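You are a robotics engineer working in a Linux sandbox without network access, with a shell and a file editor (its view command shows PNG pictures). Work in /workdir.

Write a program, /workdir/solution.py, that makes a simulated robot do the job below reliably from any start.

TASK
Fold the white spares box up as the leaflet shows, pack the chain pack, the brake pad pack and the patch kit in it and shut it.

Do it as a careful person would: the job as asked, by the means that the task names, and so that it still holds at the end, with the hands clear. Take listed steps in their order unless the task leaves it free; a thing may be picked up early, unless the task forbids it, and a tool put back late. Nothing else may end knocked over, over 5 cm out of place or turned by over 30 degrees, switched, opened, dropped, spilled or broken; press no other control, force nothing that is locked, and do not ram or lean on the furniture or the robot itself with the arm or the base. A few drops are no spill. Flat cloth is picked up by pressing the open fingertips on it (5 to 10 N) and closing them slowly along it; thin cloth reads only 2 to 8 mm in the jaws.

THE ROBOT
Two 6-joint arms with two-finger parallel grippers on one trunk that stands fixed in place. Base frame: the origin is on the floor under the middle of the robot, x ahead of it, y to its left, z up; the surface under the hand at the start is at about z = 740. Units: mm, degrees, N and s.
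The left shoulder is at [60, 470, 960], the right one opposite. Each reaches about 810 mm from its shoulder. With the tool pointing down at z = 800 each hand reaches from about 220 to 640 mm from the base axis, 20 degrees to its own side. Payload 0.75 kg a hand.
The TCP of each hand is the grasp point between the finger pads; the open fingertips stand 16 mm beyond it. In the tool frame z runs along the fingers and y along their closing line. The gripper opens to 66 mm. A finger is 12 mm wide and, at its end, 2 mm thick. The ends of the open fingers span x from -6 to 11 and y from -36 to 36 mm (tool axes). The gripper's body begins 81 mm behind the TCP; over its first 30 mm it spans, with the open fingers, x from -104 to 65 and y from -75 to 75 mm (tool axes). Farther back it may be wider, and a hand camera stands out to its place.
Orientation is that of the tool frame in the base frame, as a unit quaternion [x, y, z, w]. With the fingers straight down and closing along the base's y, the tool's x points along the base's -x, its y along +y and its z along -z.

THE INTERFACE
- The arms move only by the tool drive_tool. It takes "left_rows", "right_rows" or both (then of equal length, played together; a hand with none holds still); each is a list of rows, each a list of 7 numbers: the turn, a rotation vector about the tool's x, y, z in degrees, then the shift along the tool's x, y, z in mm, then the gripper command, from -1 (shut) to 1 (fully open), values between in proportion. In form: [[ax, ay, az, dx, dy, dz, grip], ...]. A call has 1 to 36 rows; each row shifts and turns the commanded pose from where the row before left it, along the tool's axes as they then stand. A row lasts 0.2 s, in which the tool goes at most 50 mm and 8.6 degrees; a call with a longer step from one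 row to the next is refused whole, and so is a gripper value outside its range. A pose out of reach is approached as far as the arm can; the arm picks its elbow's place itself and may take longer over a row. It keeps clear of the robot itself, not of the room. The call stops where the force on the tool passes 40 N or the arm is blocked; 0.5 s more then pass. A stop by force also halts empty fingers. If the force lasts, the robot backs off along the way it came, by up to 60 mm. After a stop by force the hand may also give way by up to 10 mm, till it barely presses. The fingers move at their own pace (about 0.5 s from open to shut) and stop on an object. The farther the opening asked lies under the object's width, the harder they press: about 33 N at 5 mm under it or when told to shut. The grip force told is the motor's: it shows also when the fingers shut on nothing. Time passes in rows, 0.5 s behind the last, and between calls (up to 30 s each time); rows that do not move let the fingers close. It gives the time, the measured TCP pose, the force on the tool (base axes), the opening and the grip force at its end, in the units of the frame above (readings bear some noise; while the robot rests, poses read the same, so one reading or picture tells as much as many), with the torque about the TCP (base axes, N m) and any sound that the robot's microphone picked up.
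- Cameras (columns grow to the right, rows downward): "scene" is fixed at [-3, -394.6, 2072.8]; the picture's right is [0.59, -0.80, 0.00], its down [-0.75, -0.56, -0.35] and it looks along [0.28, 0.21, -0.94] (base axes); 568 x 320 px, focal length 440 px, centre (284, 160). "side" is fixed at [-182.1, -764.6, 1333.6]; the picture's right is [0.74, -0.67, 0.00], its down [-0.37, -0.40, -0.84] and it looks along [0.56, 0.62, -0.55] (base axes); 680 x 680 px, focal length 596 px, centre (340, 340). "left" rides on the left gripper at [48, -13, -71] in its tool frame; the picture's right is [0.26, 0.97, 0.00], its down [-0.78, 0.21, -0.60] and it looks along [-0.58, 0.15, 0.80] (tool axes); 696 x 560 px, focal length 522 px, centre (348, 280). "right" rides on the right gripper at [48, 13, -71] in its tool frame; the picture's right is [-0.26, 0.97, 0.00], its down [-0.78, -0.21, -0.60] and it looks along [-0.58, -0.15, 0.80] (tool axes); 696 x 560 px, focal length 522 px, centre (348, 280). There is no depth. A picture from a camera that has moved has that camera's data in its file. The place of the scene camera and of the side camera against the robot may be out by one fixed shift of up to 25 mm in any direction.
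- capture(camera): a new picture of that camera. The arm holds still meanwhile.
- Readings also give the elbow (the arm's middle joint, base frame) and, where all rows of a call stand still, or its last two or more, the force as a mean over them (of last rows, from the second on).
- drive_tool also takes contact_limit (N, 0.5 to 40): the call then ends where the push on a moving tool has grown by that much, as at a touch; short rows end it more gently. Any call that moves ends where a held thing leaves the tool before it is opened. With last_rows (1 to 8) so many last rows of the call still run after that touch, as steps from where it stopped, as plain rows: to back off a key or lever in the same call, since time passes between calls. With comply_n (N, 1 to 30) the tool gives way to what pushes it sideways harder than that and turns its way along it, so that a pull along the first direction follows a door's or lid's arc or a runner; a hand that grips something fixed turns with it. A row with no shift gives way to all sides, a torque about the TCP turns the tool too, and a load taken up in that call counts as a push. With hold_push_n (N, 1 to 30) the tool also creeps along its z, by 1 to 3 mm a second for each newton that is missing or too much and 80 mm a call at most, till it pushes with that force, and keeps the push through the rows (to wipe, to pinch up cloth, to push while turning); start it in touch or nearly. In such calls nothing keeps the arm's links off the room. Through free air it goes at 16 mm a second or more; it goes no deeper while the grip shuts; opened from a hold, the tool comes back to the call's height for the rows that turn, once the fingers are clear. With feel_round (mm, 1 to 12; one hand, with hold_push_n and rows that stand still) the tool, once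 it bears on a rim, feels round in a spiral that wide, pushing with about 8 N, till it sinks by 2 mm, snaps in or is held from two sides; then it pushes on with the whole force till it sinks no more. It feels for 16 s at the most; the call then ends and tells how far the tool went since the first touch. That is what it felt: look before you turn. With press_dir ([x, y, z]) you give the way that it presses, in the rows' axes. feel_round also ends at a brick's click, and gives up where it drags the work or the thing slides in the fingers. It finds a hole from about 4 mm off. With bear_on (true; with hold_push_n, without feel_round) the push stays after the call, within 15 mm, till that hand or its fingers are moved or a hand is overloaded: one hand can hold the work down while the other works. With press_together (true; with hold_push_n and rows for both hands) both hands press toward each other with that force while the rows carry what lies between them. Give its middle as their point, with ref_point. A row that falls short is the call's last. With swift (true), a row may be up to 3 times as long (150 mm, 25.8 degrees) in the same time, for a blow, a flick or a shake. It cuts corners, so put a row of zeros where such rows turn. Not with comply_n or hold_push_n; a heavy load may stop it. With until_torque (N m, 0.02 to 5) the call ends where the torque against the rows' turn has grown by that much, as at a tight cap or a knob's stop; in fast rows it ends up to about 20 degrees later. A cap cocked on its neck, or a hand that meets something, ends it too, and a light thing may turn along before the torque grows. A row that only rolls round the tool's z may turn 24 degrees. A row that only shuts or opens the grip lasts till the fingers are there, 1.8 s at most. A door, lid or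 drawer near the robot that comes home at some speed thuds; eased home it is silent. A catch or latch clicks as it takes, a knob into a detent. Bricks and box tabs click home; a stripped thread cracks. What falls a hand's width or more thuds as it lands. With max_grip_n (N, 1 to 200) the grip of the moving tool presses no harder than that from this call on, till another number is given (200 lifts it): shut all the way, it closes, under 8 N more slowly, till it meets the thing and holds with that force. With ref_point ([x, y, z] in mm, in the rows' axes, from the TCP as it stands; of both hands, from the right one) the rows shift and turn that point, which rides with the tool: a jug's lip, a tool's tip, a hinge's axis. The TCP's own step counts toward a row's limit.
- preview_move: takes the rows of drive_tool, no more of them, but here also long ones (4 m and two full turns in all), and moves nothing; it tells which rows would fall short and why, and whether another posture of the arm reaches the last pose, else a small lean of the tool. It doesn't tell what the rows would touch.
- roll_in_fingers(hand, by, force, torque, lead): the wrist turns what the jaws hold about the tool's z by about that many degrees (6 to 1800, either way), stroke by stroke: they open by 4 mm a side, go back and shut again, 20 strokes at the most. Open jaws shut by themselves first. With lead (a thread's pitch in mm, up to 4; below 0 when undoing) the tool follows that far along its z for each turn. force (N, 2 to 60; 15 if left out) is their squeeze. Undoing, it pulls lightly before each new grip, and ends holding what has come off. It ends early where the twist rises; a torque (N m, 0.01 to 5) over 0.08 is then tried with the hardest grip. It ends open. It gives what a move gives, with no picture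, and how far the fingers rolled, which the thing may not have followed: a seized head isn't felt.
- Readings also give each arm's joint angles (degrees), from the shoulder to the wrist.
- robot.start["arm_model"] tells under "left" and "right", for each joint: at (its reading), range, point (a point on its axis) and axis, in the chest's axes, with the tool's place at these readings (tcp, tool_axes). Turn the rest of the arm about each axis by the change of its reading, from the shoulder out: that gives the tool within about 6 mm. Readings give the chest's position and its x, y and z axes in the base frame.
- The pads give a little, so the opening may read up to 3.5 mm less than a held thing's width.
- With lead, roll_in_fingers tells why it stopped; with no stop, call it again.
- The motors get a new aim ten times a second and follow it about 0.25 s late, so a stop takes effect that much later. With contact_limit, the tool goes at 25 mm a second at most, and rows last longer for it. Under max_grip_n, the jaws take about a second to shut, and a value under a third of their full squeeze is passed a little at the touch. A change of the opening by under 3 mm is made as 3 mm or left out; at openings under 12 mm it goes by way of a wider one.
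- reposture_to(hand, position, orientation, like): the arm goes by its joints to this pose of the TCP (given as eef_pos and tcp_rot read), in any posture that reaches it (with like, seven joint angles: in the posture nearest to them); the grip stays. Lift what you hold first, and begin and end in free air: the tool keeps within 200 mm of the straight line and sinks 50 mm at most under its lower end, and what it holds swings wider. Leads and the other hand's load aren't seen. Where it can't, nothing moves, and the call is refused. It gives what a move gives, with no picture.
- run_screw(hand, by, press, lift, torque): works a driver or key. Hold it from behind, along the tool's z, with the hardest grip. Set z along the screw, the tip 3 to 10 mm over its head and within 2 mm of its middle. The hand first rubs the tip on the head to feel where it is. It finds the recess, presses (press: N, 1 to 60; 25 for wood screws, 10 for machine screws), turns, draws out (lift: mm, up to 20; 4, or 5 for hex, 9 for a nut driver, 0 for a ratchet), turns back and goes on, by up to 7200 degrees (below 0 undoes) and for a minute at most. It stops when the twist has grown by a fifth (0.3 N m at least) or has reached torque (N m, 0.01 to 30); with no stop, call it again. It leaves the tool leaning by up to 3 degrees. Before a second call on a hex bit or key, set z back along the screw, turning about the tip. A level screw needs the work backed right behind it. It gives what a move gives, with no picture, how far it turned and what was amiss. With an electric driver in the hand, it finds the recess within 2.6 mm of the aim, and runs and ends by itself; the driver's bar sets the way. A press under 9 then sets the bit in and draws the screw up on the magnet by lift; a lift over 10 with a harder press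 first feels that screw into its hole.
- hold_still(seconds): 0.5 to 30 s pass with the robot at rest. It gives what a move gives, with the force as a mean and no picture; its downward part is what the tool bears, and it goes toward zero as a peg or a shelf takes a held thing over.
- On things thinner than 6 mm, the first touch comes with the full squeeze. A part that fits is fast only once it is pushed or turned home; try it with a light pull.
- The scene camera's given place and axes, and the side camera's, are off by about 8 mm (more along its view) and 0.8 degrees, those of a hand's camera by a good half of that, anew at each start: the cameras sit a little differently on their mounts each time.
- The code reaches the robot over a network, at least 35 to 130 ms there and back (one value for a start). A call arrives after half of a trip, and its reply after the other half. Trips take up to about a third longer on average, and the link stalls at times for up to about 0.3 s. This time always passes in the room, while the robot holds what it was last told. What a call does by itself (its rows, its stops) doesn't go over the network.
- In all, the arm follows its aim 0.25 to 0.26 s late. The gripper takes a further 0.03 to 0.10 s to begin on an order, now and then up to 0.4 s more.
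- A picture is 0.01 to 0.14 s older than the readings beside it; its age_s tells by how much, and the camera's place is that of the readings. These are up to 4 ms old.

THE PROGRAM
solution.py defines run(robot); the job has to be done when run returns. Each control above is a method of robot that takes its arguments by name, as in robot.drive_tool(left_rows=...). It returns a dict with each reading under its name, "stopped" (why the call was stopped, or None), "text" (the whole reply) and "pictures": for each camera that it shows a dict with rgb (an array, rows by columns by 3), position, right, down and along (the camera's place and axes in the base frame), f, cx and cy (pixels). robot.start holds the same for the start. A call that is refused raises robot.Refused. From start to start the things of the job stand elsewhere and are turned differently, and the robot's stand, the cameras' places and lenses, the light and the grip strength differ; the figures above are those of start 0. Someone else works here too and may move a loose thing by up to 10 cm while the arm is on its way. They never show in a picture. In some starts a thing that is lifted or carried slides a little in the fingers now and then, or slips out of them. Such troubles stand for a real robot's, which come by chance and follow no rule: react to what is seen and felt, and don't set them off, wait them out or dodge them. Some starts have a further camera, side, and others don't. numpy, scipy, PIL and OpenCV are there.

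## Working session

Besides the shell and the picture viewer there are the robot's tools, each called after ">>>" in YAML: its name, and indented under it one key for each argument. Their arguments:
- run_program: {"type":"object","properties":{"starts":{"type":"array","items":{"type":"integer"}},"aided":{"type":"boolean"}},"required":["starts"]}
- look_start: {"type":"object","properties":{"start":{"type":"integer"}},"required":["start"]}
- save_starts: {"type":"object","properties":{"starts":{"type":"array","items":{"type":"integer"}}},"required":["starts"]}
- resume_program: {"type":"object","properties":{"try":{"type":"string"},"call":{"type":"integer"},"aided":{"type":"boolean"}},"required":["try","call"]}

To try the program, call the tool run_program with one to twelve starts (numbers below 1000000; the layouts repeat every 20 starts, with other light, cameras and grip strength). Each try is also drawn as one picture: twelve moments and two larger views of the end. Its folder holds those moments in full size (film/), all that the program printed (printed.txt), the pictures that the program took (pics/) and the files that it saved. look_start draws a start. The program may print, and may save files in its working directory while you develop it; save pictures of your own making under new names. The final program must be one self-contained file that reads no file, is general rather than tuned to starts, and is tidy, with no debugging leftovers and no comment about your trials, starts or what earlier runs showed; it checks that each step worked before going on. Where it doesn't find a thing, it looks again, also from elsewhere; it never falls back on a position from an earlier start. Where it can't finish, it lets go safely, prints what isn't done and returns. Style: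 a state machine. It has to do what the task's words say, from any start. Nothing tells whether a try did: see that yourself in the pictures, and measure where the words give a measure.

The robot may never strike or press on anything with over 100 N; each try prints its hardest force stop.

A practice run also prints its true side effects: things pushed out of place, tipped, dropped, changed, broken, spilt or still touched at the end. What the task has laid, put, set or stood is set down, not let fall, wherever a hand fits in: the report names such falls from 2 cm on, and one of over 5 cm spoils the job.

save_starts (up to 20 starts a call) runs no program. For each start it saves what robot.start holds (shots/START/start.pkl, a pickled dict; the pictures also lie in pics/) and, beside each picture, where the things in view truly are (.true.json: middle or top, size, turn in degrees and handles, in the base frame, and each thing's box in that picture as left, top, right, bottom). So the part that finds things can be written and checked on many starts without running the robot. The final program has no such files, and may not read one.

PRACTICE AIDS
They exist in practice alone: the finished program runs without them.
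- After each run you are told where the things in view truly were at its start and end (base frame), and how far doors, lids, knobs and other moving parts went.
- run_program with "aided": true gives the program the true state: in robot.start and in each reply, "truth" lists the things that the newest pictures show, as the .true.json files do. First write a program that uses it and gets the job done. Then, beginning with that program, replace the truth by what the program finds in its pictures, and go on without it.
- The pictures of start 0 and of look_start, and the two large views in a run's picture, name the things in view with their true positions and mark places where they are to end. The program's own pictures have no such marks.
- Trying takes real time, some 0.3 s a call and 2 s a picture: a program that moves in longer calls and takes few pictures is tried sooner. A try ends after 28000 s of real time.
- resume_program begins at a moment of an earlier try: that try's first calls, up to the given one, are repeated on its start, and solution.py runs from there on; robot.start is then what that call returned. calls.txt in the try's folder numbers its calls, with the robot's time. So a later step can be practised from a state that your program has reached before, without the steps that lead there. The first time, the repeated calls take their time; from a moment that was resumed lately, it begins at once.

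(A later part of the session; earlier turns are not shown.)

>>> resume_program:
  try: "069_start1"
  call: 319
  aided: true

```text
start 1: the program ran to its end; ended at 1017 s after 127 calls; force stops 0; side effects: none; picture: runs/071_start1/film.png
truly, at the start (base frame, mm): white spares box middle [431.0, -94.0, 741.0], turned 152.0 degrees; chain pack middle [488.0, 261.0, 759.0], turned -96.0 degrees; white spares box inside top [430.0, -96.0, 743.0], turned 152.0 degrees; brake pad pack middle [400.0, 273.0, 758.0], turned -99.0 degrees; patch kit middle [316.0, 284.0, 758.0], turned -103.0 degrees; white spares box right side middle [322.0, -37.0, 741.0], turned to 0.0 degrees (shut 90.0, open 0.0); spares board middle [400.0, 273.0, 744.0], turned -97.0 degrees; white spares box right back ear middle [272.0, -132.0, 741.0], turned to 0.0 degrees (shut 90.0, open 0.0); white spares box right front ear middle [372.0, 58.0, 741.0], turned to -0.0 degrees (shut 90.0, open 0.0); white spares box back wall middle [380.0, -190.0, 741.0], turned to -0.0 degrees (shut 90.0, open 0.0); white spares box front wall middle [481.0, 2.0, 741.0], turned to -0.0 degrees (shut 90.0, open 0.0); white spares box right lid wing middle [231.0, -231.0, 741.0], turned to 0.0 degrees (shut 90.0, open 0.0); white spares box wall top middle [495.0, 28.0, 741.0], turned to -0.0 degrees (shut 90.0, open 0.0); white spares box inner wall middle [509.0, 54.0, 741.0], turned to -0.0 degrees (shut 90.0, open 0.0); white spares box lid middle [332.0, -281.0, 741.0], turned to -0.0 degrees (shut 90.0, open 0.0); white spares box left side middle [540.0, -152.0, 741.0], turned to 0.0 degrees (shut 90.0, open 0.0)
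truly, at the end (base frame, mm): white spares box middle [337.0, -140.0, 742.0], turned 178.0 degrees; chain pack middle [488.0, 261.0, 759.0], turned -96.0 degrees; white spares box inside top [337.0, -142.0, 743.0], turned 178.0 degrees; brake pad pack middle [400.0, 273.0, 758.0], turned -99.0 degrees; patch kit middle [316.0, 284.0, 758.0], turned -103.0 degrees; white spares box inner wall middle [340.0, -55.0, 795.0], turned to 38.2 degrees (shut 90.0, open 0.0); white spares box left back ear middle [401.0, -220.0, 768.0], turned to 92.7 degrees (shut 90.0, open 0.0); white spares box left side middle [433.0, -144.0, 768.0], turned to 90.3 degrees (shut 90.0, open 0.0); white spares box right back ear middle [267.0, -215.0, 768.0], turned to 93.3 degrees (shut 90.0, open 0.0); white spares box right side middle [240.0, -137.0, 768.0], turned to 90.3 degrees (shut 90.0, open 0.0); white spares box left front ear middle [407.0, -64.0, 768.0], turned to 88.9 degrees (shut 90.0, open 0.0); white spares box wall top middle [341.0, -28.0, 786.0], turned to 75.5 degrees (shut 90.0, open 0.0); white spares box back wall middle [333.0, -249.0, 742.0], turned to 0.1 degrees (shut 90.0, open 0.0); white spares box right front ear middle [273.0, -59.0, 768.0], turned to 89.1 degrees (shut 90.0, open 0.0); white spares box front wall middle [340.0, -42.0, 762.0], turned to 51.3 degrees (shut 90.0, open 0.0); white spares box lid middle [329.0, -352.0, 742.0], turned to -0.1 degrees (shut 90.0, open 0.0)
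truly, parts that move: white spares box right side turns from 90 (shut) to 0 (open) degrees: 0 at the start, 0 to 153.4 on the way, 90.3 at the end; white spares box right back ear turns from 90 (shut) to 0 (open) degrees: 0 at the start, -48 to 158.5 on the way, 93.3 at the end; white spares box right front ear turns from 90 (shut) to 0 (open) degrees: -0 at the start, -47.7 to 150.1 on the way, 89.1 at the end; white spares box back wall turns from 90 (shut) to 0 (open) degrees: -0 at the start, -1.7 to 1.8 on the way, 0.1 at the end; white spares box front wall turns from 90 (shut) to 0 (open) degrees: -0 at the start, -2.5 to 88.9 on the way, 51.3 at the end; white spares box right lid wing turns from 90 (shut) to 0 (open) degrees: 0 at the start, 0 to 0.4 on the way, 0.4 at the end; white spares box wall top turns from 90 (shut) to 0 (open) degrees: -0 at the start, -0.1 to 132.9 on the way, 75.5 at the end; white spares box inner wall turns from 90 (shut) to 0 (open) degrees: -0 at the start, -0 to 71.6 on the way, 38.2 at the end
327 thumb inner  > y=-252  <322r NFE-5 > s0F24 -0,0,0/g50/N0/A-2/F15
336 thumb inner  > y=-260  s1F22 -0,0,0/g49/N0/A-3/F16
345 thumb inner  > y=-269 yaw=1 inner=10  s1F15 -0,0,10/g48/N0/A-4/F13
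359 lever  > rim=44 inner=14 | -0,79,28
374 lever  > rim=78 || -0,133,25
387 thumb front  > y=-277 front=15  s7F25 42,96,14/g51/N9/A-3/F17
395 carry  > x=368 y=-252 FS=90 
404 thumb front  > y=-263 front=28  s8F27 62,81,14/g47/N7/A-6/F17
== front @406 t=940
412 carry  > x=345 y=-142 yaw=-2 |
443 roll_  > x=337 NS=90 front=51 rim=76 inner=38 | a:70,79,14/90,90/g66.0 b:81,88,21/90,91/g48.4 c:81,88,21/90,90/g48.1 (slip) d:87,89,45/90,90/g38.5 e:89,97,52/90,90/g27.4 1:89,97,63/90,90/g20.2 2:89,96,64/90,90/g19.8 2:89,95,66/90,90/g19.5 2:89,94,67/90,90/g19.3 2:89,93,68/90,90/g19.1 2:89,92,70/90,90/g18.8 2:89,91,72/90,90/g18.4 clicks 0
x=337 y=-140 yaw=-2 NS=90 NBE=93 NFE=89 front=51 rim=76 inner=38 FS=90 FBE=93 FFE=89
```

```bash
cd /workdir/dev; ls -la; wc -l *.py
```

```text
total 372
drwxr-xr-x 2 agent agent  4096 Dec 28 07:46 .
drwxr-xr-x 9 agent agent  4096 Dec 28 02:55 ..
-rw-r--r-- 1 agent agent  9001 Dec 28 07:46 a_geom.py
-rw-r--r-- 1 agent agent 16416 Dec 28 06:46 b_vision.py
-rw-r--r-- 1 agent agent  4180 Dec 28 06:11 b_wpacks.py
-rw-r--r-- 1 agent agent  1666 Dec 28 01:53 base0.py
-rw-r--r-- 1 agent agent  1408 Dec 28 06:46 bench.py
-rwxr-xr-x 1 agent agent   441 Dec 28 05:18 build.sh
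-rw-r--r-- 1 agent agent 10884 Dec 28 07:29 c_motion.py
-rw-r--r-- 1 agent agent   674 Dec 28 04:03 crops.py
-rw-r--r-- 1 agent agent 10559 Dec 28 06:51 d_sight.py
-rw-r--r-- 1 agent agent  8566 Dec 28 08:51 dbg.py
-rw-r--r-- 1 agent agent  1102 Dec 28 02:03 e1.py
-rw-r--r-- 1 agent agent  1309 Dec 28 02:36 e2.py
-rw-r--r-- 1 agent agent  1279 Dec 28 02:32 e3.py
-rw-r--r-- 1 agent agent  1481 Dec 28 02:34 e4.py
-rw-r--r-- 1 agent agent  1290 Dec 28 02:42 e5.py
-rw-r--r-- 1 agent agent  1459 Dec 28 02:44 e6.py
-rw-r--r-- 1 agent agent  1351 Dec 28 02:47 e7.py
-rw-r--r-- 1 agent agent  4259 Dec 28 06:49 e_hinge.py
-rw-r--r-- 1 agent agent 23631 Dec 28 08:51 f_folds.py
-rw-r--r-- 1 agent agent  4786 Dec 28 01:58 fitblank.py
-rw-r--r-- 1 agent agent  3260 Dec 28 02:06 fitfinger.py
-rw-r--r-- 1 agent agent  6123 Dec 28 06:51 g_pack.py
-rw-r--r-- 1 agent agent  8618 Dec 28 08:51 h_job.py
-rw-r--r-- 1 agent agent  1939 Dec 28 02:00 kin.py
-rw-r--r-- 1 agent agent  4580 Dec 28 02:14 lib1.py
-rw-r--r-- 1 agent agent   646 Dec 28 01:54 mont.py
-rw-r--r-- 1 agent agent 15412 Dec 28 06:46 old_b_vision_c8.py.txt
-rw-r--r-- 1 agent agent  4286 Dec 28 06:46 old_d_sight_c8.py.txt
-rw-r--r-- 1 agent agent 23787 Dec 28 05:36 old_f_folds_c7.py.txt
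-rw-r--r-- 1 agent agent  1588 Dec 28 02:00 p_arm.py
-rw-r--r-- 1 agent agent   870 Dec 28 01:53 p_look.py
-rw-r--r-- 1 agent agent  1875 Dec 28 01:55 p_look2.py
-rwxr-xr-x 1 agent agent   260 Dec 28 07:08 pr.sh
-rw-r--r-- 1 agent agent  1804 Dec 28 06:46 replay.py
-rw-r--r-- 1 agent agent   261 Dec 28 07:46 s1.py
-rw-r--r-- 1 agent agent   971 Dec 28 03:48 s2.py
-rw-r--r-- 1 agent agent  2497 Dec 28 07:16 scan.py
-rw-r--r-- 1 agent agent  1038 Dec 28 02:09 t_err.py
-rw-r--r-- 1 agent agent  2093 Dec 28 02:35 t_err2.py
-rw-r--r-- 1 agent agent  1588 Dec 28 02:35 t_err3.py
-rw-r--r-- 1 agent agent   986 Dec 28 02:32 t_kp.py
-rw-r--r-- 1 agent agent   434 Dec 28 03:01 t_kp2.py
-rw-r--r-- 1 agent agent  1095 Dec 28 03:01 t_kp3.py
-rw-r--r-- 1 agent agent  1508 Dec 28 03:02 t_lag.py
-rw-r--r-- 1 agent agent   838 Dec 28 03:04 t_lag2.py
-rw-r--r-- 1 agent agent   876 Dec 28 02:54 t_start.py
-rw-r--r-- 1 agent agent   902 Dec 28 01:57 util.py
-rw-r--r-- 1 agent agent  2592 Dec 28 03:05 x1.py
-rw-r--r-- 1 agent agent  1289 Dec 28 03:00 x2.py
-rw-r--r-- 1 agent agent  2104 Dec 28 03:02 x3.py
-rw-r--r-- 1 agent agent  3703 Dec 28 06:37 y0.py
-rw-r--r-- 1 agent agent  4128 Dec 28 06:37 y1.py
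-rw-r--r-- 1 agent agent  5973 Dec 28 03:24 y2.py
-rw-r--r-- 1 agent agent    25 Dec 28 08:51 z.py
   232 a_geom.py
   307 b_vision.py
    76 b_wpacks.py
    36 base0.py
    19 bench.py
   223 c_motion.py
     9 crops.py
   217 d_sight.py
   137 dbg.py
    20 e1.py
    22 e2.py
    23 e3.py
    19 e4.py
    23 e5.py
    27 e6.py
    22 e7.py
    88 e_hinge.py
   391 f_folds.py
    79 fitblank.py
    53 fitfinger.py
   117 g_pack.py
   211 h_job.py
    32 kin.py
    79 lib1.py
    13 mont.py
    25 p_arm.py
    21 p_look.py
    29 p_look2.py
    25 replay.py
     3 s1.py
    13 s2.py
    42 scan.py
    14 t_err.py
    30 t_err2.py
    23 t_err3.py
    17 t_kp.py
     7 t_kp2.py
    16 t_kp3.py
    21 t_lag.py
    13 t_lag2.py
    13 t_start.py
    17 util.py
    38 x1.py
    19 x2.py
    33 x3.py
    70 y0.py
    79 y1.py
    89 y2.py
     1 z.py
  3133 total
```

```bash
cd /workdir/dev; cat f_folds.py
```

```text
# ---------------------------------------------------------------- folding

class Folds:
    """The ways of folding a crease and of moving the blank."""

    def __init__(self, lookout):
        self.lookout, self.body, self.sight, self.arms = lookout, lookout.body, lookout.sight, lookout.arms

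    def approach(self, hand, plan, ways, height=100):
        """Picks the easiest way for plan(box, *way), looks from above its first pose, and returns that way."""
        costs = []
        for toll, *way in ways:
            poses = plan(self.sight.box, *way)
            costs.append(toll + self.arms[hand].strain([poses[0].shifted(height * EZ)] + poses))
        if min(costs) == np.inf:
            raise Setback("the place is out of reach")
        way = ways[int(np.argmin(costs))][1:]
        self.cost = f'[{min(costs):.0f} ' + ' '.join(map(str, way)) + ']' #dev
        first = plan(self.sight.box, *way)[0]
        self.body.travel(hand, Pose(first.tip() + height * EZ, first.R, FULL_GAP), self.sight.headroom() if hand == "right" else SAFE)
        if self.sight.look(hand, least=10) is False:
            raise Setback("the box is not where it was")
        return way

    def over_crease(self, name, plan):
        ways = [(abs(along) / 3 + 4 * abs(slant), along, flip, slant)
                for along in GRASP_AT[name] for flip in (1, -1) for slant in (0, 10, -10)]
        way = self.approach("right", lambda box, *way: plan(Hinge(box, name, *way), bend(box, name)), ways)
        return Hinge(self.sight.box, name, *way), bend(self.sight.box, name)

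    def expect(self, name, angle, doubt=10):
        """Takes this as the likely bend of a crease."""
        self.sight.expect(name, angle - bend(self.sight.box, name) + self.sight.box[name], doubt)
        if name == "inner":
            self.sight.loosen("rim", 3)

    def thumb_stroke(self, name):
        """One fingertip pins the parent panel, the other nips the free edge, and the hand rolls about the first."""
        arm, work, length = self.arms["right"], self.body.work, LENGTH[name]
        top, press = 44, 22
        hinge, angle = self.over_crease(name, lambda h, _: [h.thumb(8, LEVEL, FULL_GAP), h.thumb(8, top, 40)])
        margin, aside = (-1.5, 12 + angle / 5) if name == "front" else (4.5, angle / 5)
        inset = min(FULL_GAP - margin - gap_on_edge(length, 0, angle, 0), 11 + angle / 3)
        gap = gap_on_edge(length, inset, angle, LEVEL)
        wide = min(FULL_GAP, gap + 5 + angle / 8)
        self.sight.stirred(8, 2)
        self.sight.loosen(name, 12)
        self.body.move("right", hinge.thumb(inset - aside, LEVEL, wide, (70 if name == "front" else 22) + length * sin(angle)),
                       hinge.thumb(inset - aside, LEVEL, wide, 10, pace=12), hinge.thumb(inset, LEVEL, wide, 6, pace=6))
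        work("right", hinge.thumb(inset, LEVEL, wide, pace=4), hinge.thumb(inset, LEVEL, wide, press=press))
        press += np.clip(27 - arm.force[2], -8, 10)
        work("right", hinge.thumb(inset, LEVEL, gap, press=press, grip=wide), hinge.thumb(inset, LEVEL, gap, press=press, grip=gap - 14),
             max_grip_n=12)
        slid = gap - arm.gap
        log(f's{slid:.0f}F{arm.force[2]:.0f}') #dev
        leans = np.r_[np.linspace(LEVEL, 14, 7)[1:], np.linspace(14, top, 6)[1:]]
        gaps = [gap_on_edge(length, inset, angle, lean) - slid for lean in leans]
        work("right", *(hinge.thumb(inset, lean, g, press=press - lean / 6, grip=max(0, g - 9)) for lean, g in zip(leans, gaps)))
        where(self, hinge, name) #dev
        peak = top + np.degrees(np.arcsin(min(1, (inset - slid) * sin(top) / length + sin(angle))))
        held = arm.squeeze > 5 or angle > 20
        self.expect(name, max(angle, sprung_back(name, peak)) if held else angle + 4)
        work("right", hinge.thumb(inset, top, arm.gap, press=5, grip=arm.gap),
             *(hinge.thumb(inset, top - 10 * t, arm.gap + (FULL_GAP - arm.gap) * t, press=4) for t in (0.25, 0.5, 0.75, 1, 1)),
             hinge.thumb(inset, top - 15, FULL_GAP, 15), hinge.thumb(inset, 5, FULL_GAP, 60), hinge.thumb(inset, 5, FULL_GAP, 150),
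             max_grip_n=200)

    def fold_over(self, name, goal):
        """One fingertip pins the parent panel while the other goes round the crease, behind the raised panel."""
        def plan(hinge, angle):
            inset, path, _ = fold_over_path(LENGTH[name], angle, goal)
            return [hinge.thumb(inset, lean, gap, press=16) for lean, gap in [(0, FULL_GAP)] + path]
        hinge, angle = self.over_crease(name, plan)
        inset, path, peak = fold_over_path(LENGTH[name], angle, goal)
        poses = plan(hinge, angle)
        self.sight.stirred(8, 2.5)
        self.expect(name, max(angle, SET_SHARE * (peak - 10)), 14)
        self.body.move("right", hinge.thumb(inset - 8, 0, FULL_GAP, 60), hinge.thumb(inset - 8, 0, FULL_GAP, 15, pace=15),
                       hinge.thumb(inset, 0, FULL_GAP, 7, pace=6))
        self.body.work("right", hinge.thumb(inset, 0, FULL_GAP, pace=4), *poses, poses[-1], max_grip_n=200)
        self.body.dwell(9)
        log(f'a{inset:.0f} pk{peak:.0f}'); where(self, hinge, name) #dev
        self.body.work("right", *(hinge.thumb(inset, lean, gap, press=8) for lean, gap in path[-2:5:-2]),
                       hinge.thumb(inset, 15, FULL_GAP, press=4), hinge.thumb(inset, 5, FULL_GAP, 60), hinge.thumb(inset, 5, FULL_GAP, 150))

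    def pinch_and_lean(self, name, force):
        """Takes a side wall by its faces, swings it over as far as the hand can lean and presses it further down."""
        radius, steepest, goal = 36, 142, 152

        def held(hinge, angle, gap=0.0, sink=0.0, **options):
            return Pose(hinge.polar(radius, angle) - sink * EZ, hinge.axes(min(angle, steepest) - 90), gap, **options)

        def plan(hinge, angle):
            lean = np.clip(angle - 62, -30, 0)
            tip = hinge.at(LENGTH[name] * cos(angle) + 9 + (LENGTH[name] * sin(angle) - 27) * np.tan(np.radians(lean)), 27)
            return [Pose(tip, hinge.axes(lean), 50, hinge.outer), held(hinge, lean + 90, pace=5),
                    held(hinge, lean + 90, sink=2, grip=0)] + [
                held(hinge, a, sink=4 * min(1, (a - lean - 90) / 40), grip=0, pace=14) for a in np.linspace(lean + 95, steepest, 6)]
        hinge, angle = self.over_crease(name, plan)
        poses = plan(hinge, angle)
        self.sight.stirred(10, 3)
        self.sight.loosen(name, 10)
        self.body.move("right", backed_off(poses[0], 55), backed_off(poses[0], 0, 12))
        self.body.work("right", *poses[1:3], max_grip_n=200)
        if not 0.8 < self.arms["right"].gap < 6:
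            raise Setback(f"the {name} is not between the fingers")
        self.body.work("right", *poses[3:])
        self.body.work("right", held(hinge, goal, grip=0, push=-force * EZ), max_grip_n=6)
        self.body.dwell(14)
        where(self, hinge, name) #dev
        self.sight.expect(name, 88, 5)
        for ear in (name.replace("side", "front ear"), name.replace("side", "back ear")):
            self.sight.expect(ear, self.sight.box[ear] - 10, 7)
        self.body.work("right", *(held(hinge, a, grip=0, pace=14) for a in np.linspace(steepest, 95, 4)),
                       held(hinge, 95, grip=24), max_grip_n=200)
        self.withdraw("right", held(hinge, 95, 24))

    def shove(self, panel, target):
        """Drags the middle of a flat panel to a place by pressing on it."""
        def plan(box, tilt, spin):
            start = middle_of(box, panel)
            R, shift = leaning("right", start, tilt, spin), np.r_[target[:2] - start[:2], 0]
            return [Pose(start, R, 0), Pose(start, R, 0, push=-12 * EZ),
                    Pose(start + shift, R, 0, push=6 * unit(shift) - 12 * EZ, pace=12), Pose(start + shift, R, 0, push=-3 * EZ)]
        poses = plan(self.sight.box, *self.approach("right", plan, [(tilt + abs(spin) / 10, tilt, spin) for tilt in (0, 15, 28)
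                                                                     for spin in (0, 90, -90)]))
        self.body.move("right", poses[0].shifted(10 * EZ))
        shift = poses[-1].tip() - poses[0].tip()
        for name, step in zip("xy", shift):
            self.sight.expect(name, self.sight.box[name] + 0.8 * step, 4 + 0.3 * np.linalg.norm(shift))
        self.sight.stirred(0, 2 + 0.08 * np.linalg.norm(shift))
        self.body.work("right", poses[0].shifted(0, 5), *poses[1:])
        self.lift_off("right")

    def take(self, hand, pose, shut):
        """Slides the open fingers onto a panel and shuts them."""
        self.body.move(hand, backed_off(pose, 45), backed_off(pose, 0, 12))
        self.body.work(hand, Pose(shut.tip(), shut.R, 14, pace=6), Pose(shut.tip(), shut.R, 14, grip=0), max_grip_n=200)
        self.arms[hand].aim = shut
        if not 0.8 < self.arms[hand].gap < 7:
            raise Setback("the card is not between the fingers")

    def let_go(self, hand, pose, gap=20):
        self.body.work(hand, pose, Pose(pose.tip(), pose.R, gap, grip=gap))
        self.withdraw(hand, Pose(pose.tip(), pose.R, gap))

    def withdraw(self, hand, pose):
        clear = backed_off(pose, 55)
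        self.body.move(hand, clear, Pose(clear.tip() + 60 * EZ, clear.R, FULL_GAP))

    def carry(self, x, y, yaw):
        """Moves the box on the bench by one of its side walls."""
        def plan(box, s, along, flip, slant):
            name = "far side" if s > 0 else "near side"
            def hold(box, **options):
                return pinch(box, name, (s * 126, along), (-s * cos(slant), sin(slant)), flip, **options)
            held = box.but({name: 90 if box[name] > 78 else 80})
            beyond = np.clip(0.12 * (vec(x, y) - box.origin[:2]), -5, 5)
            there = held.but({"x": x + beyond[0], "y": y + beyond[1], "yaw": yaw})
            return [hold(box.but({name: (box[name] + held[name]) / 2}), gap=32), hold(held, grip=0), hold(there, grip=0, pace=12)]
        ways = [(abs(slant) + abs(along) / 4 + 20 * (along > 0), s, along, flip, slant) for s in (1, -1) for along in (-40, 0, 40)
                for flip in (1, -1) for slant in (0, 15, 30) if self.sight.box["far side" if s > 0 else "near side"] > 55]
        way = self.approach("right", plan, ways)
        beside, held, there = plan(self.sight.box, *way)
        self.sight.stirred(6, 2)
        self.take("right", beside, held)
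        self.sight.loosen("far side" if way[0] > 0 else "near side", 2)
        for name, value, doubt in (("x", x, 8), ("y", y, 8), ("yaw", yaw, 4)):
            self.sight.expect(name, value, doubt)
        self.let_go("right", there, 30)

    def hold_down(self, spot, panel):
        """Leaves the left hand's shut fingertips pressing on a flat panel, its larger camera turned away from the work."""
        def plan(box, tilt, spin):
            tip = box.at(*spot, CARD, panel)
            return [Pose(tip, leaning("left", tip, tilt, spin), 0)]
        ways = [(2 * abs(tilt - 24), tilt, spin) for tilt in (20, 25, 30) for spin in (145, -145)]
        pose, = plan(self.sight.box, *self.approach("left", plan, ways))
        self.press("left", pose, 12)

    def press(self, hand, pose, force):
        self.body.move(hand, pose.shifted(70 * EZ), pose.shifted(12 * EZ))
        self.sight.stirred(3, 1)
        self.body.work(hand, pose.shifted(0, 5), Pose(pose.tip(), pose.R, pose.gap, push=-force * EZ))
        self.lookout.pressing.add(hand)

    def lift_off(self, hand):
        aim = self.arms[hand].aim
        self.lookout.pressing.discard(hand)
        self.body.move(hand, aim.shifted(8 * EZ, 6), aim.shifted(70 * EZ), Pose(aim.tip() + 130 * EZ, aim.R, FULL_GAP))

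    def fold_ear(self, name, goal):
        """Takes an ear by its top edge and turns it well past the right angle, since it springs back."""
        side = PANELS[name][0]
        s, t = (1 if "far" in name else -1), (1 if "front" in name else -1)

        def plan(box, flip):
            def hold(wall, angle, **options):
                return pinch(box.but({side: wall, name: angle}), name, (s * 137, t * (EAR_V + 33)), (-s, 0), flip, **options)
            wall = 89
            return [hold((box[side] + wall) / 2, box[name], gap=30)] + [
                hold(wall, angle, grip=0, pace=20) for angle in np.r_[np.linspace(box[name], goal, 9), 125, 105, 90]]
        way = self.approach("right", plan, [(0, flip) for flip in (1, -1)])
        beside, *held = plan(self.sight.box, *way)
        self.sight.stirred(6, 2)
        self.sight.loosen(side, 2)
        self.sight.loosen(name, 8)
        self.take("right", beside, held[0])
        self.sight.expect(name, 80, 16)
        self.body.work("right", *held[1:-3])
        self.body.dwell(9)
        log(f'{self.body.robot.T[name]:.0f}') #dev
        self.body.work("right", *held[-3:-1])
        self.let_go("right", held[-1])

    def pin(self, spot, panel, gap, leans, force=16):
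        """Leaves the right hand's fingertips pressing on a flat panel, side by side, the hand leaning toward the lid."""
        def plan(box, lean):
            return [Pose(box.but({"front": 0}).at(*spot, CARD, panel), frame(box.v * sin(lean) - EZ * cos(lean), box.u), gap)]
        pose, = plan(self.sight.box, *self.approach("right", plan, [(20 * k, lean) for k, lean in enumerate(leans)]))
        self.press("right", pose, force)

    def lever_inner_wall(self, goal, along):
        """A finger of the left hand goes under the inner wall and levers it over. Pushing near its foot bends the rim."""
        def plan(box, flip, slant):
            hinge, first = Hinge(box, "inner", along, flip, slant), max(0, bend(box, "inner") - 25)
            R, poses = hinge.axes(-41), []
            for angle in np.linspace(first, goal, 11):
                rim, arm = max(angle - 20 - box["inner"], angle / 3), np.interp(angle, (30, 75), (33, 20))
                tip = box.but({"rim": rim, "inner": angle - rim}).at(along, HALF_V + WALL + RIM + arm, 0, "inner")
                tip[2] = max(tip[2], BENCH + 3)
                gap = FULL_GAP - (40 * min(1, angle / 65) if along else 0)
                push = 8 * min(1, (angle - first) / 50) * (hinge.up * cos(angle) - hinge.out * sin(angle))
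                poses.append(Pose(tip, R, gap, hinge.outer, push, pace=8))
            return [poses[0].shifted(36 * hinge.out + 11 * hinge.up), poses[0].shifted(27 * hinge.out, 6)] + poses
        poses = plan(self.sight.box, *self.approach("left", plan, [(abs(slant), flip, slant) for flip in (1, -1) for slant in (0, -10, -20)]))
        self.sight.stirred(5, 2)
        self.sight.loosen("inner", 15)
        self.body.move("left", *poses[:2])
        self.body.work("left", *poses[2:], max_grip_n=200)
        self.body.dwell(8)
        T = self.body.robot.T; log(f"{T['front']:.0f},{T['rim']:.0f},{T['inner']:.0f}") #dev
        self.sight.expect("rim", SET_SHARE * (goal - 40), 10)
        self.sight.expect("inner", 20, 12)
        self.sight.loosen("front", 2.5)
        self.body.work("left", *poses[-2:-9:-1], backed_off(poses[-8], 45))
        self.lift_off("left")

    def roll_front(self):
        """The left hand pushes the front wall up, turns the inner wall down over the ears and squeezes its tabs home.

        The front wall is kept short of upright meanwhile, since it would cam the ears in under the inner wall.
        """
        def plan(box, along, flip, slant):
            hinge, steepest = Hinge(box, "front", along, flip), -46
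            poses = [Pose(box.but({"front": angle}).at(along, HALF_V + 34, 0, "front"), hinge.axes(steepest), FULL_GAP,
                          hinge.outer, pace=12) for angle in np.linspace(box["front"] - 14, 81, 8)]
            for t in np.linspace(0, 1, 10):
                turned = bend(box, "inner") + (155 - bend(box, "inner")) * t + 40 * t * (1 - t)
                rim = box["rim"] + (90 - box["rim"]) * t
                rolled = box.but({"front": 81 + 5 * t, "rim": rim, "inner": turned - rim})
                behind = rolled.at(along, HALF_V + 30 - 16 * t, 0, "front")
                across = behind - rolled.at(along, HALF_V + WALL + RIM + 40 + 5 * t, 0, "inner")
                hinge.slant, lean = slant * t, np.degrees(np.arctan2(across @ hinge.up, across @ hinge.out))
                poses.append(Pose(behind, hinge.axes(np.clip(lean, steepest, -2)), max(14, np.linalg.norm(across)), hinge.outer,
                                  -6 * t * hinge.up, pace=6))
            return [poses[0].shifted(35 * hinge.out + 12 * hinge.up)] + poses

        def astride(height, lean, gap, **options):
            return Pose(hinge.at(CARD / 2, height), hinge.axes(lean), gap, hinge.outer, **options)
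        def show(k): T = self.body.robot.T; log(f"{k}:{T['front']:.0f},{T['rim']:.0f},{T['inner']:.0f}/{T['far side']:.0f},{T['far front ear']:.0f}/g{arm.gap:.1f}") #dev
        arm, work = self.arms["left"], self.body.work
        self.pin((0, -10), "base", 36, (26, 18))
        way = self.approach("left", plan, [(abs(slant), -20, 1, slant) for slant in (0, -10, -20)])
        poses, hinge = plan(self.sight.box, *way), Hinge(self.sight.box, "front", *way)
        self.sight.stirred(8, 3)
        self.body.move("left", poses[0])
        for name, angle in (("front", 50), ("rim", 65), ("inner", 40)):
            self.sight.expect(name, angle, 14)
        work("left", *poses[1:9], max_grip_n=200); show('a') #dev
        work("left", *poses[9:12], max_grip_n=200); show('b') #dev
        self.lift_off("right"); show('c') #dev
        work("left", *poses[12:15]); show('d') #dev
        work("left", *poses[15:]); show('e') #dev
        if arm.gap > 37:
            work("left", *poses[-2:7:-1])
            raise Setback("the inner wall does not turn down")
        clicks = self.body.clicks
        work("left", astride(8, -8, 36, pace=5), astride(4, -4, 40, pace=3, push=-3 * EZ), astride(4, -4, 40, pace=3))
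        work("left", astride(6, -2, 30, pace=3), *[astride(6, -2, 24, grip=0, pace=3)] * 2)
        show(1) #dev
        for _ in range(6):
            if self.body.clicks > clicks:
                break
            for lean in (-18, -2):
                work("left", astride(8, lean, arm.gap, grip=0, pace=6))
            show(2) #dev
        if self.body.clicks > clicks:
            for name in ("front", "rim", "inner", "far side", "near side", "far front ear", "near front ear"):
                self.sight.expect(name, 89.6, 2.5 if name in ("rim", "inner") else 1)
            self.sight.loosen("front", 6)
        log('clicks', self.body.clicks - clicks) #dev
        self.let_go("left", astride(8, -2, arm.gap, grip=0), 24)

    def lift_lid(self):
        """Takes the flap by its faces and lifts the lid off the bench, far enough for it to stay clear."""
        def plan(box, flip, slant):
            def hold(angle, **options):
                return pinch(swung(box, angle), "flap", (0, FLAP_V - 24), (sin(slant), cos(slant)), flip, **options)
            first = box["back"] + box["lid"]
            return [hold(first, gap=32)] + [hold(angle, grip=0, pace=14) for angle in np.linspace(first, 62, 12)]
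        ways = [(2 * abs(slant), flip, slant) for flip in (1, -1) for slant in (0, 15, -15)]
        beside, *held = plan(self.sight.box, *self.approach("right", plan, ways))
        self.sight.stirred(4, 2)
        self.take("right", beside, held[0])
        self.sight.expect("back", 18, 8)
        self.sight.expect("lid", 1, 3)
        self.sight.loosen("flap", 3)
        self.body.work("right", *held[1:])
        self.body.dwell(10)
        self.body.work("right", *held[-2:4:-1])
        self.let_go("right", held[4], 30)

    def raise_lid(self):
        """A finger goes under the lid and swings it up, until the back wall has stood upright for a while."""
        def plan(box, flip, slant):
            hinge = Hinge(box, "back", 0, flip, slant)
            arc = [swung(box, angle).at(0, FLAP_V + 18, 0, "lid") for angle in np.linspace(box["back"] + box["lid"] - 9, 106, 14)]
            poses = [Pose(point, hinge.axes(-41), FULL_GAP, hinge.outer, pace=11) for point in arc]
            return [backed_off(poses[0], 55)] + poses
        ways = [(abs(slant), flip, slant) for flip in (1, -1) for slant in (0, 15, -15)]
        poses = plan(self.sight.box, *self.approach("right", plan, ways))
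        self.body.move("right", poses[0])
        self.sight.expect("back", 35, 10)
        self.sight.expect("lid", 3, 6)
        self.sight.loosen("flap", 4)
        for name in ("far back ear", "near back ear"):
            self.sight.expect(name, max(89.5, self.sight.box[name]), 2)
        self.sight.stirred(4, 2)
        self.body.work("right", *poses[1:], max_grip_n=200)
        self.body.dwell(10)
        T = self.body.robot.T; log(f"{T['back']:.0f},{T['lid']:.0f},{T['flap']:.0f}/y{T['y']:.0f}", self.arms['right'].force.round()[1:]) #dev
        self.body.work("right", *poses[-2:-11:-1])
        self.withdraw("right", poses[-10])

    def shut_lid(self):
        """The right fingertips push the lid up from behind and down onto the box, while the left ones guide its flap in."""
        def on_lid(box, angle, lean, turn, **options):
            R = rot(EZ, turn) @ frame(box.v * sin(lean) - EZ * cos(lean), box.u)
            return Pose(swung(box, angle).at(0, FLAP_V + 38, 0, "lid"), R, 30, **options)

        def swing(box, *way):
            arc = [on_lid(box, angle, *way, pace=14) for angle in np.linspace(box["back"] + box["lid"] - 9, 156, 14)]
            return [arc[0].shifted(-75 * box.v)] + arc

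        def on_flap(box, angle, flap, lean, push=0.0):
            return Pose(swung(box, angle).but({"flap": flap}).at(0, FLAP_V - 32, 0, "flap"),
                        frame(-box.v * sin(lean) - EZ * cos(lean), -box.u), 30, push=-push * box.v, pace=5)

        def guide(box, lean):
            arc = [on_flap(box, 156, flap, lean, 5 * t) for t in np.linspace(0, 1, 5) for flap in [box["flap"] + (109 - box["flap"]) * t]]
            return [arc[0].shifted(14 * box.v + 10 * EZ)] + arc
        def show(k): T = self.body.robot.T; log(f"{k}:{T['back']:.0f},{T['lid']:.0f},{T['flap']:.0f}/y{T['y']:.0f}", self.arms['left'].force.round()[1:]) #dev
        way = self.approach("right", swing, [(2 * abs(lean - 54) + abs(turn), lean, turn) for lean in (54, 48) for turn in (0, -15)])
        poses = swing(self.sight.box, *way)
        self.body.move("right", poses[0])
        self.sight.expect("back", 89.5, 1)
        self.sight.expect("lid", 65, 3)
        self.sight.stirred(3, 1.5)
        self.body.work("right", *poses[1:], max_grip_n=200)
        show(1) #dev
        lean, = self.approach("left", guide, [(abs(lean - 32), lean) for lean in (32, 38)], 70)
        box = self.sight.box
        poses = guide(box, lean)
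        self.body.move("left", poses[0])
        self.body.work("left", *poses[1:])
        show(2) #dev
        self.body.together({"left": [on_flap(box, 164, 109, lean, 6), on_flap(box, 166, 111, lean, 8)],
                            "right": [on_lid(box, 165, *way, pace=4), on_lid(box, 171, *way, push=-6 * EZ, pace=4)]}, touching=True)
        show(3) #dev
        self.body.move("left", self.arms["left"].aim.shifted(25 * box.v + 5 * EZ, 8), self.arms["left"].aim.shifted(45 * box.v + 70 * EZ))
        self.body.work("right", on_lid(box, 180, *way, pace=5), on_lid(box, 180, *way, push=-3 * EZ))
        self.body.dwell(15)
        self.sight.expect("y", box["y"] - 12, 8)
        self.sight.stirred(3, 2)
        self.sight.expect("back", 87.5, 2)
        self.sight.expect("lid", 88, 8)
        self.sight.expect("flap", 88, 2.5)
        self.lift_off("right")
```

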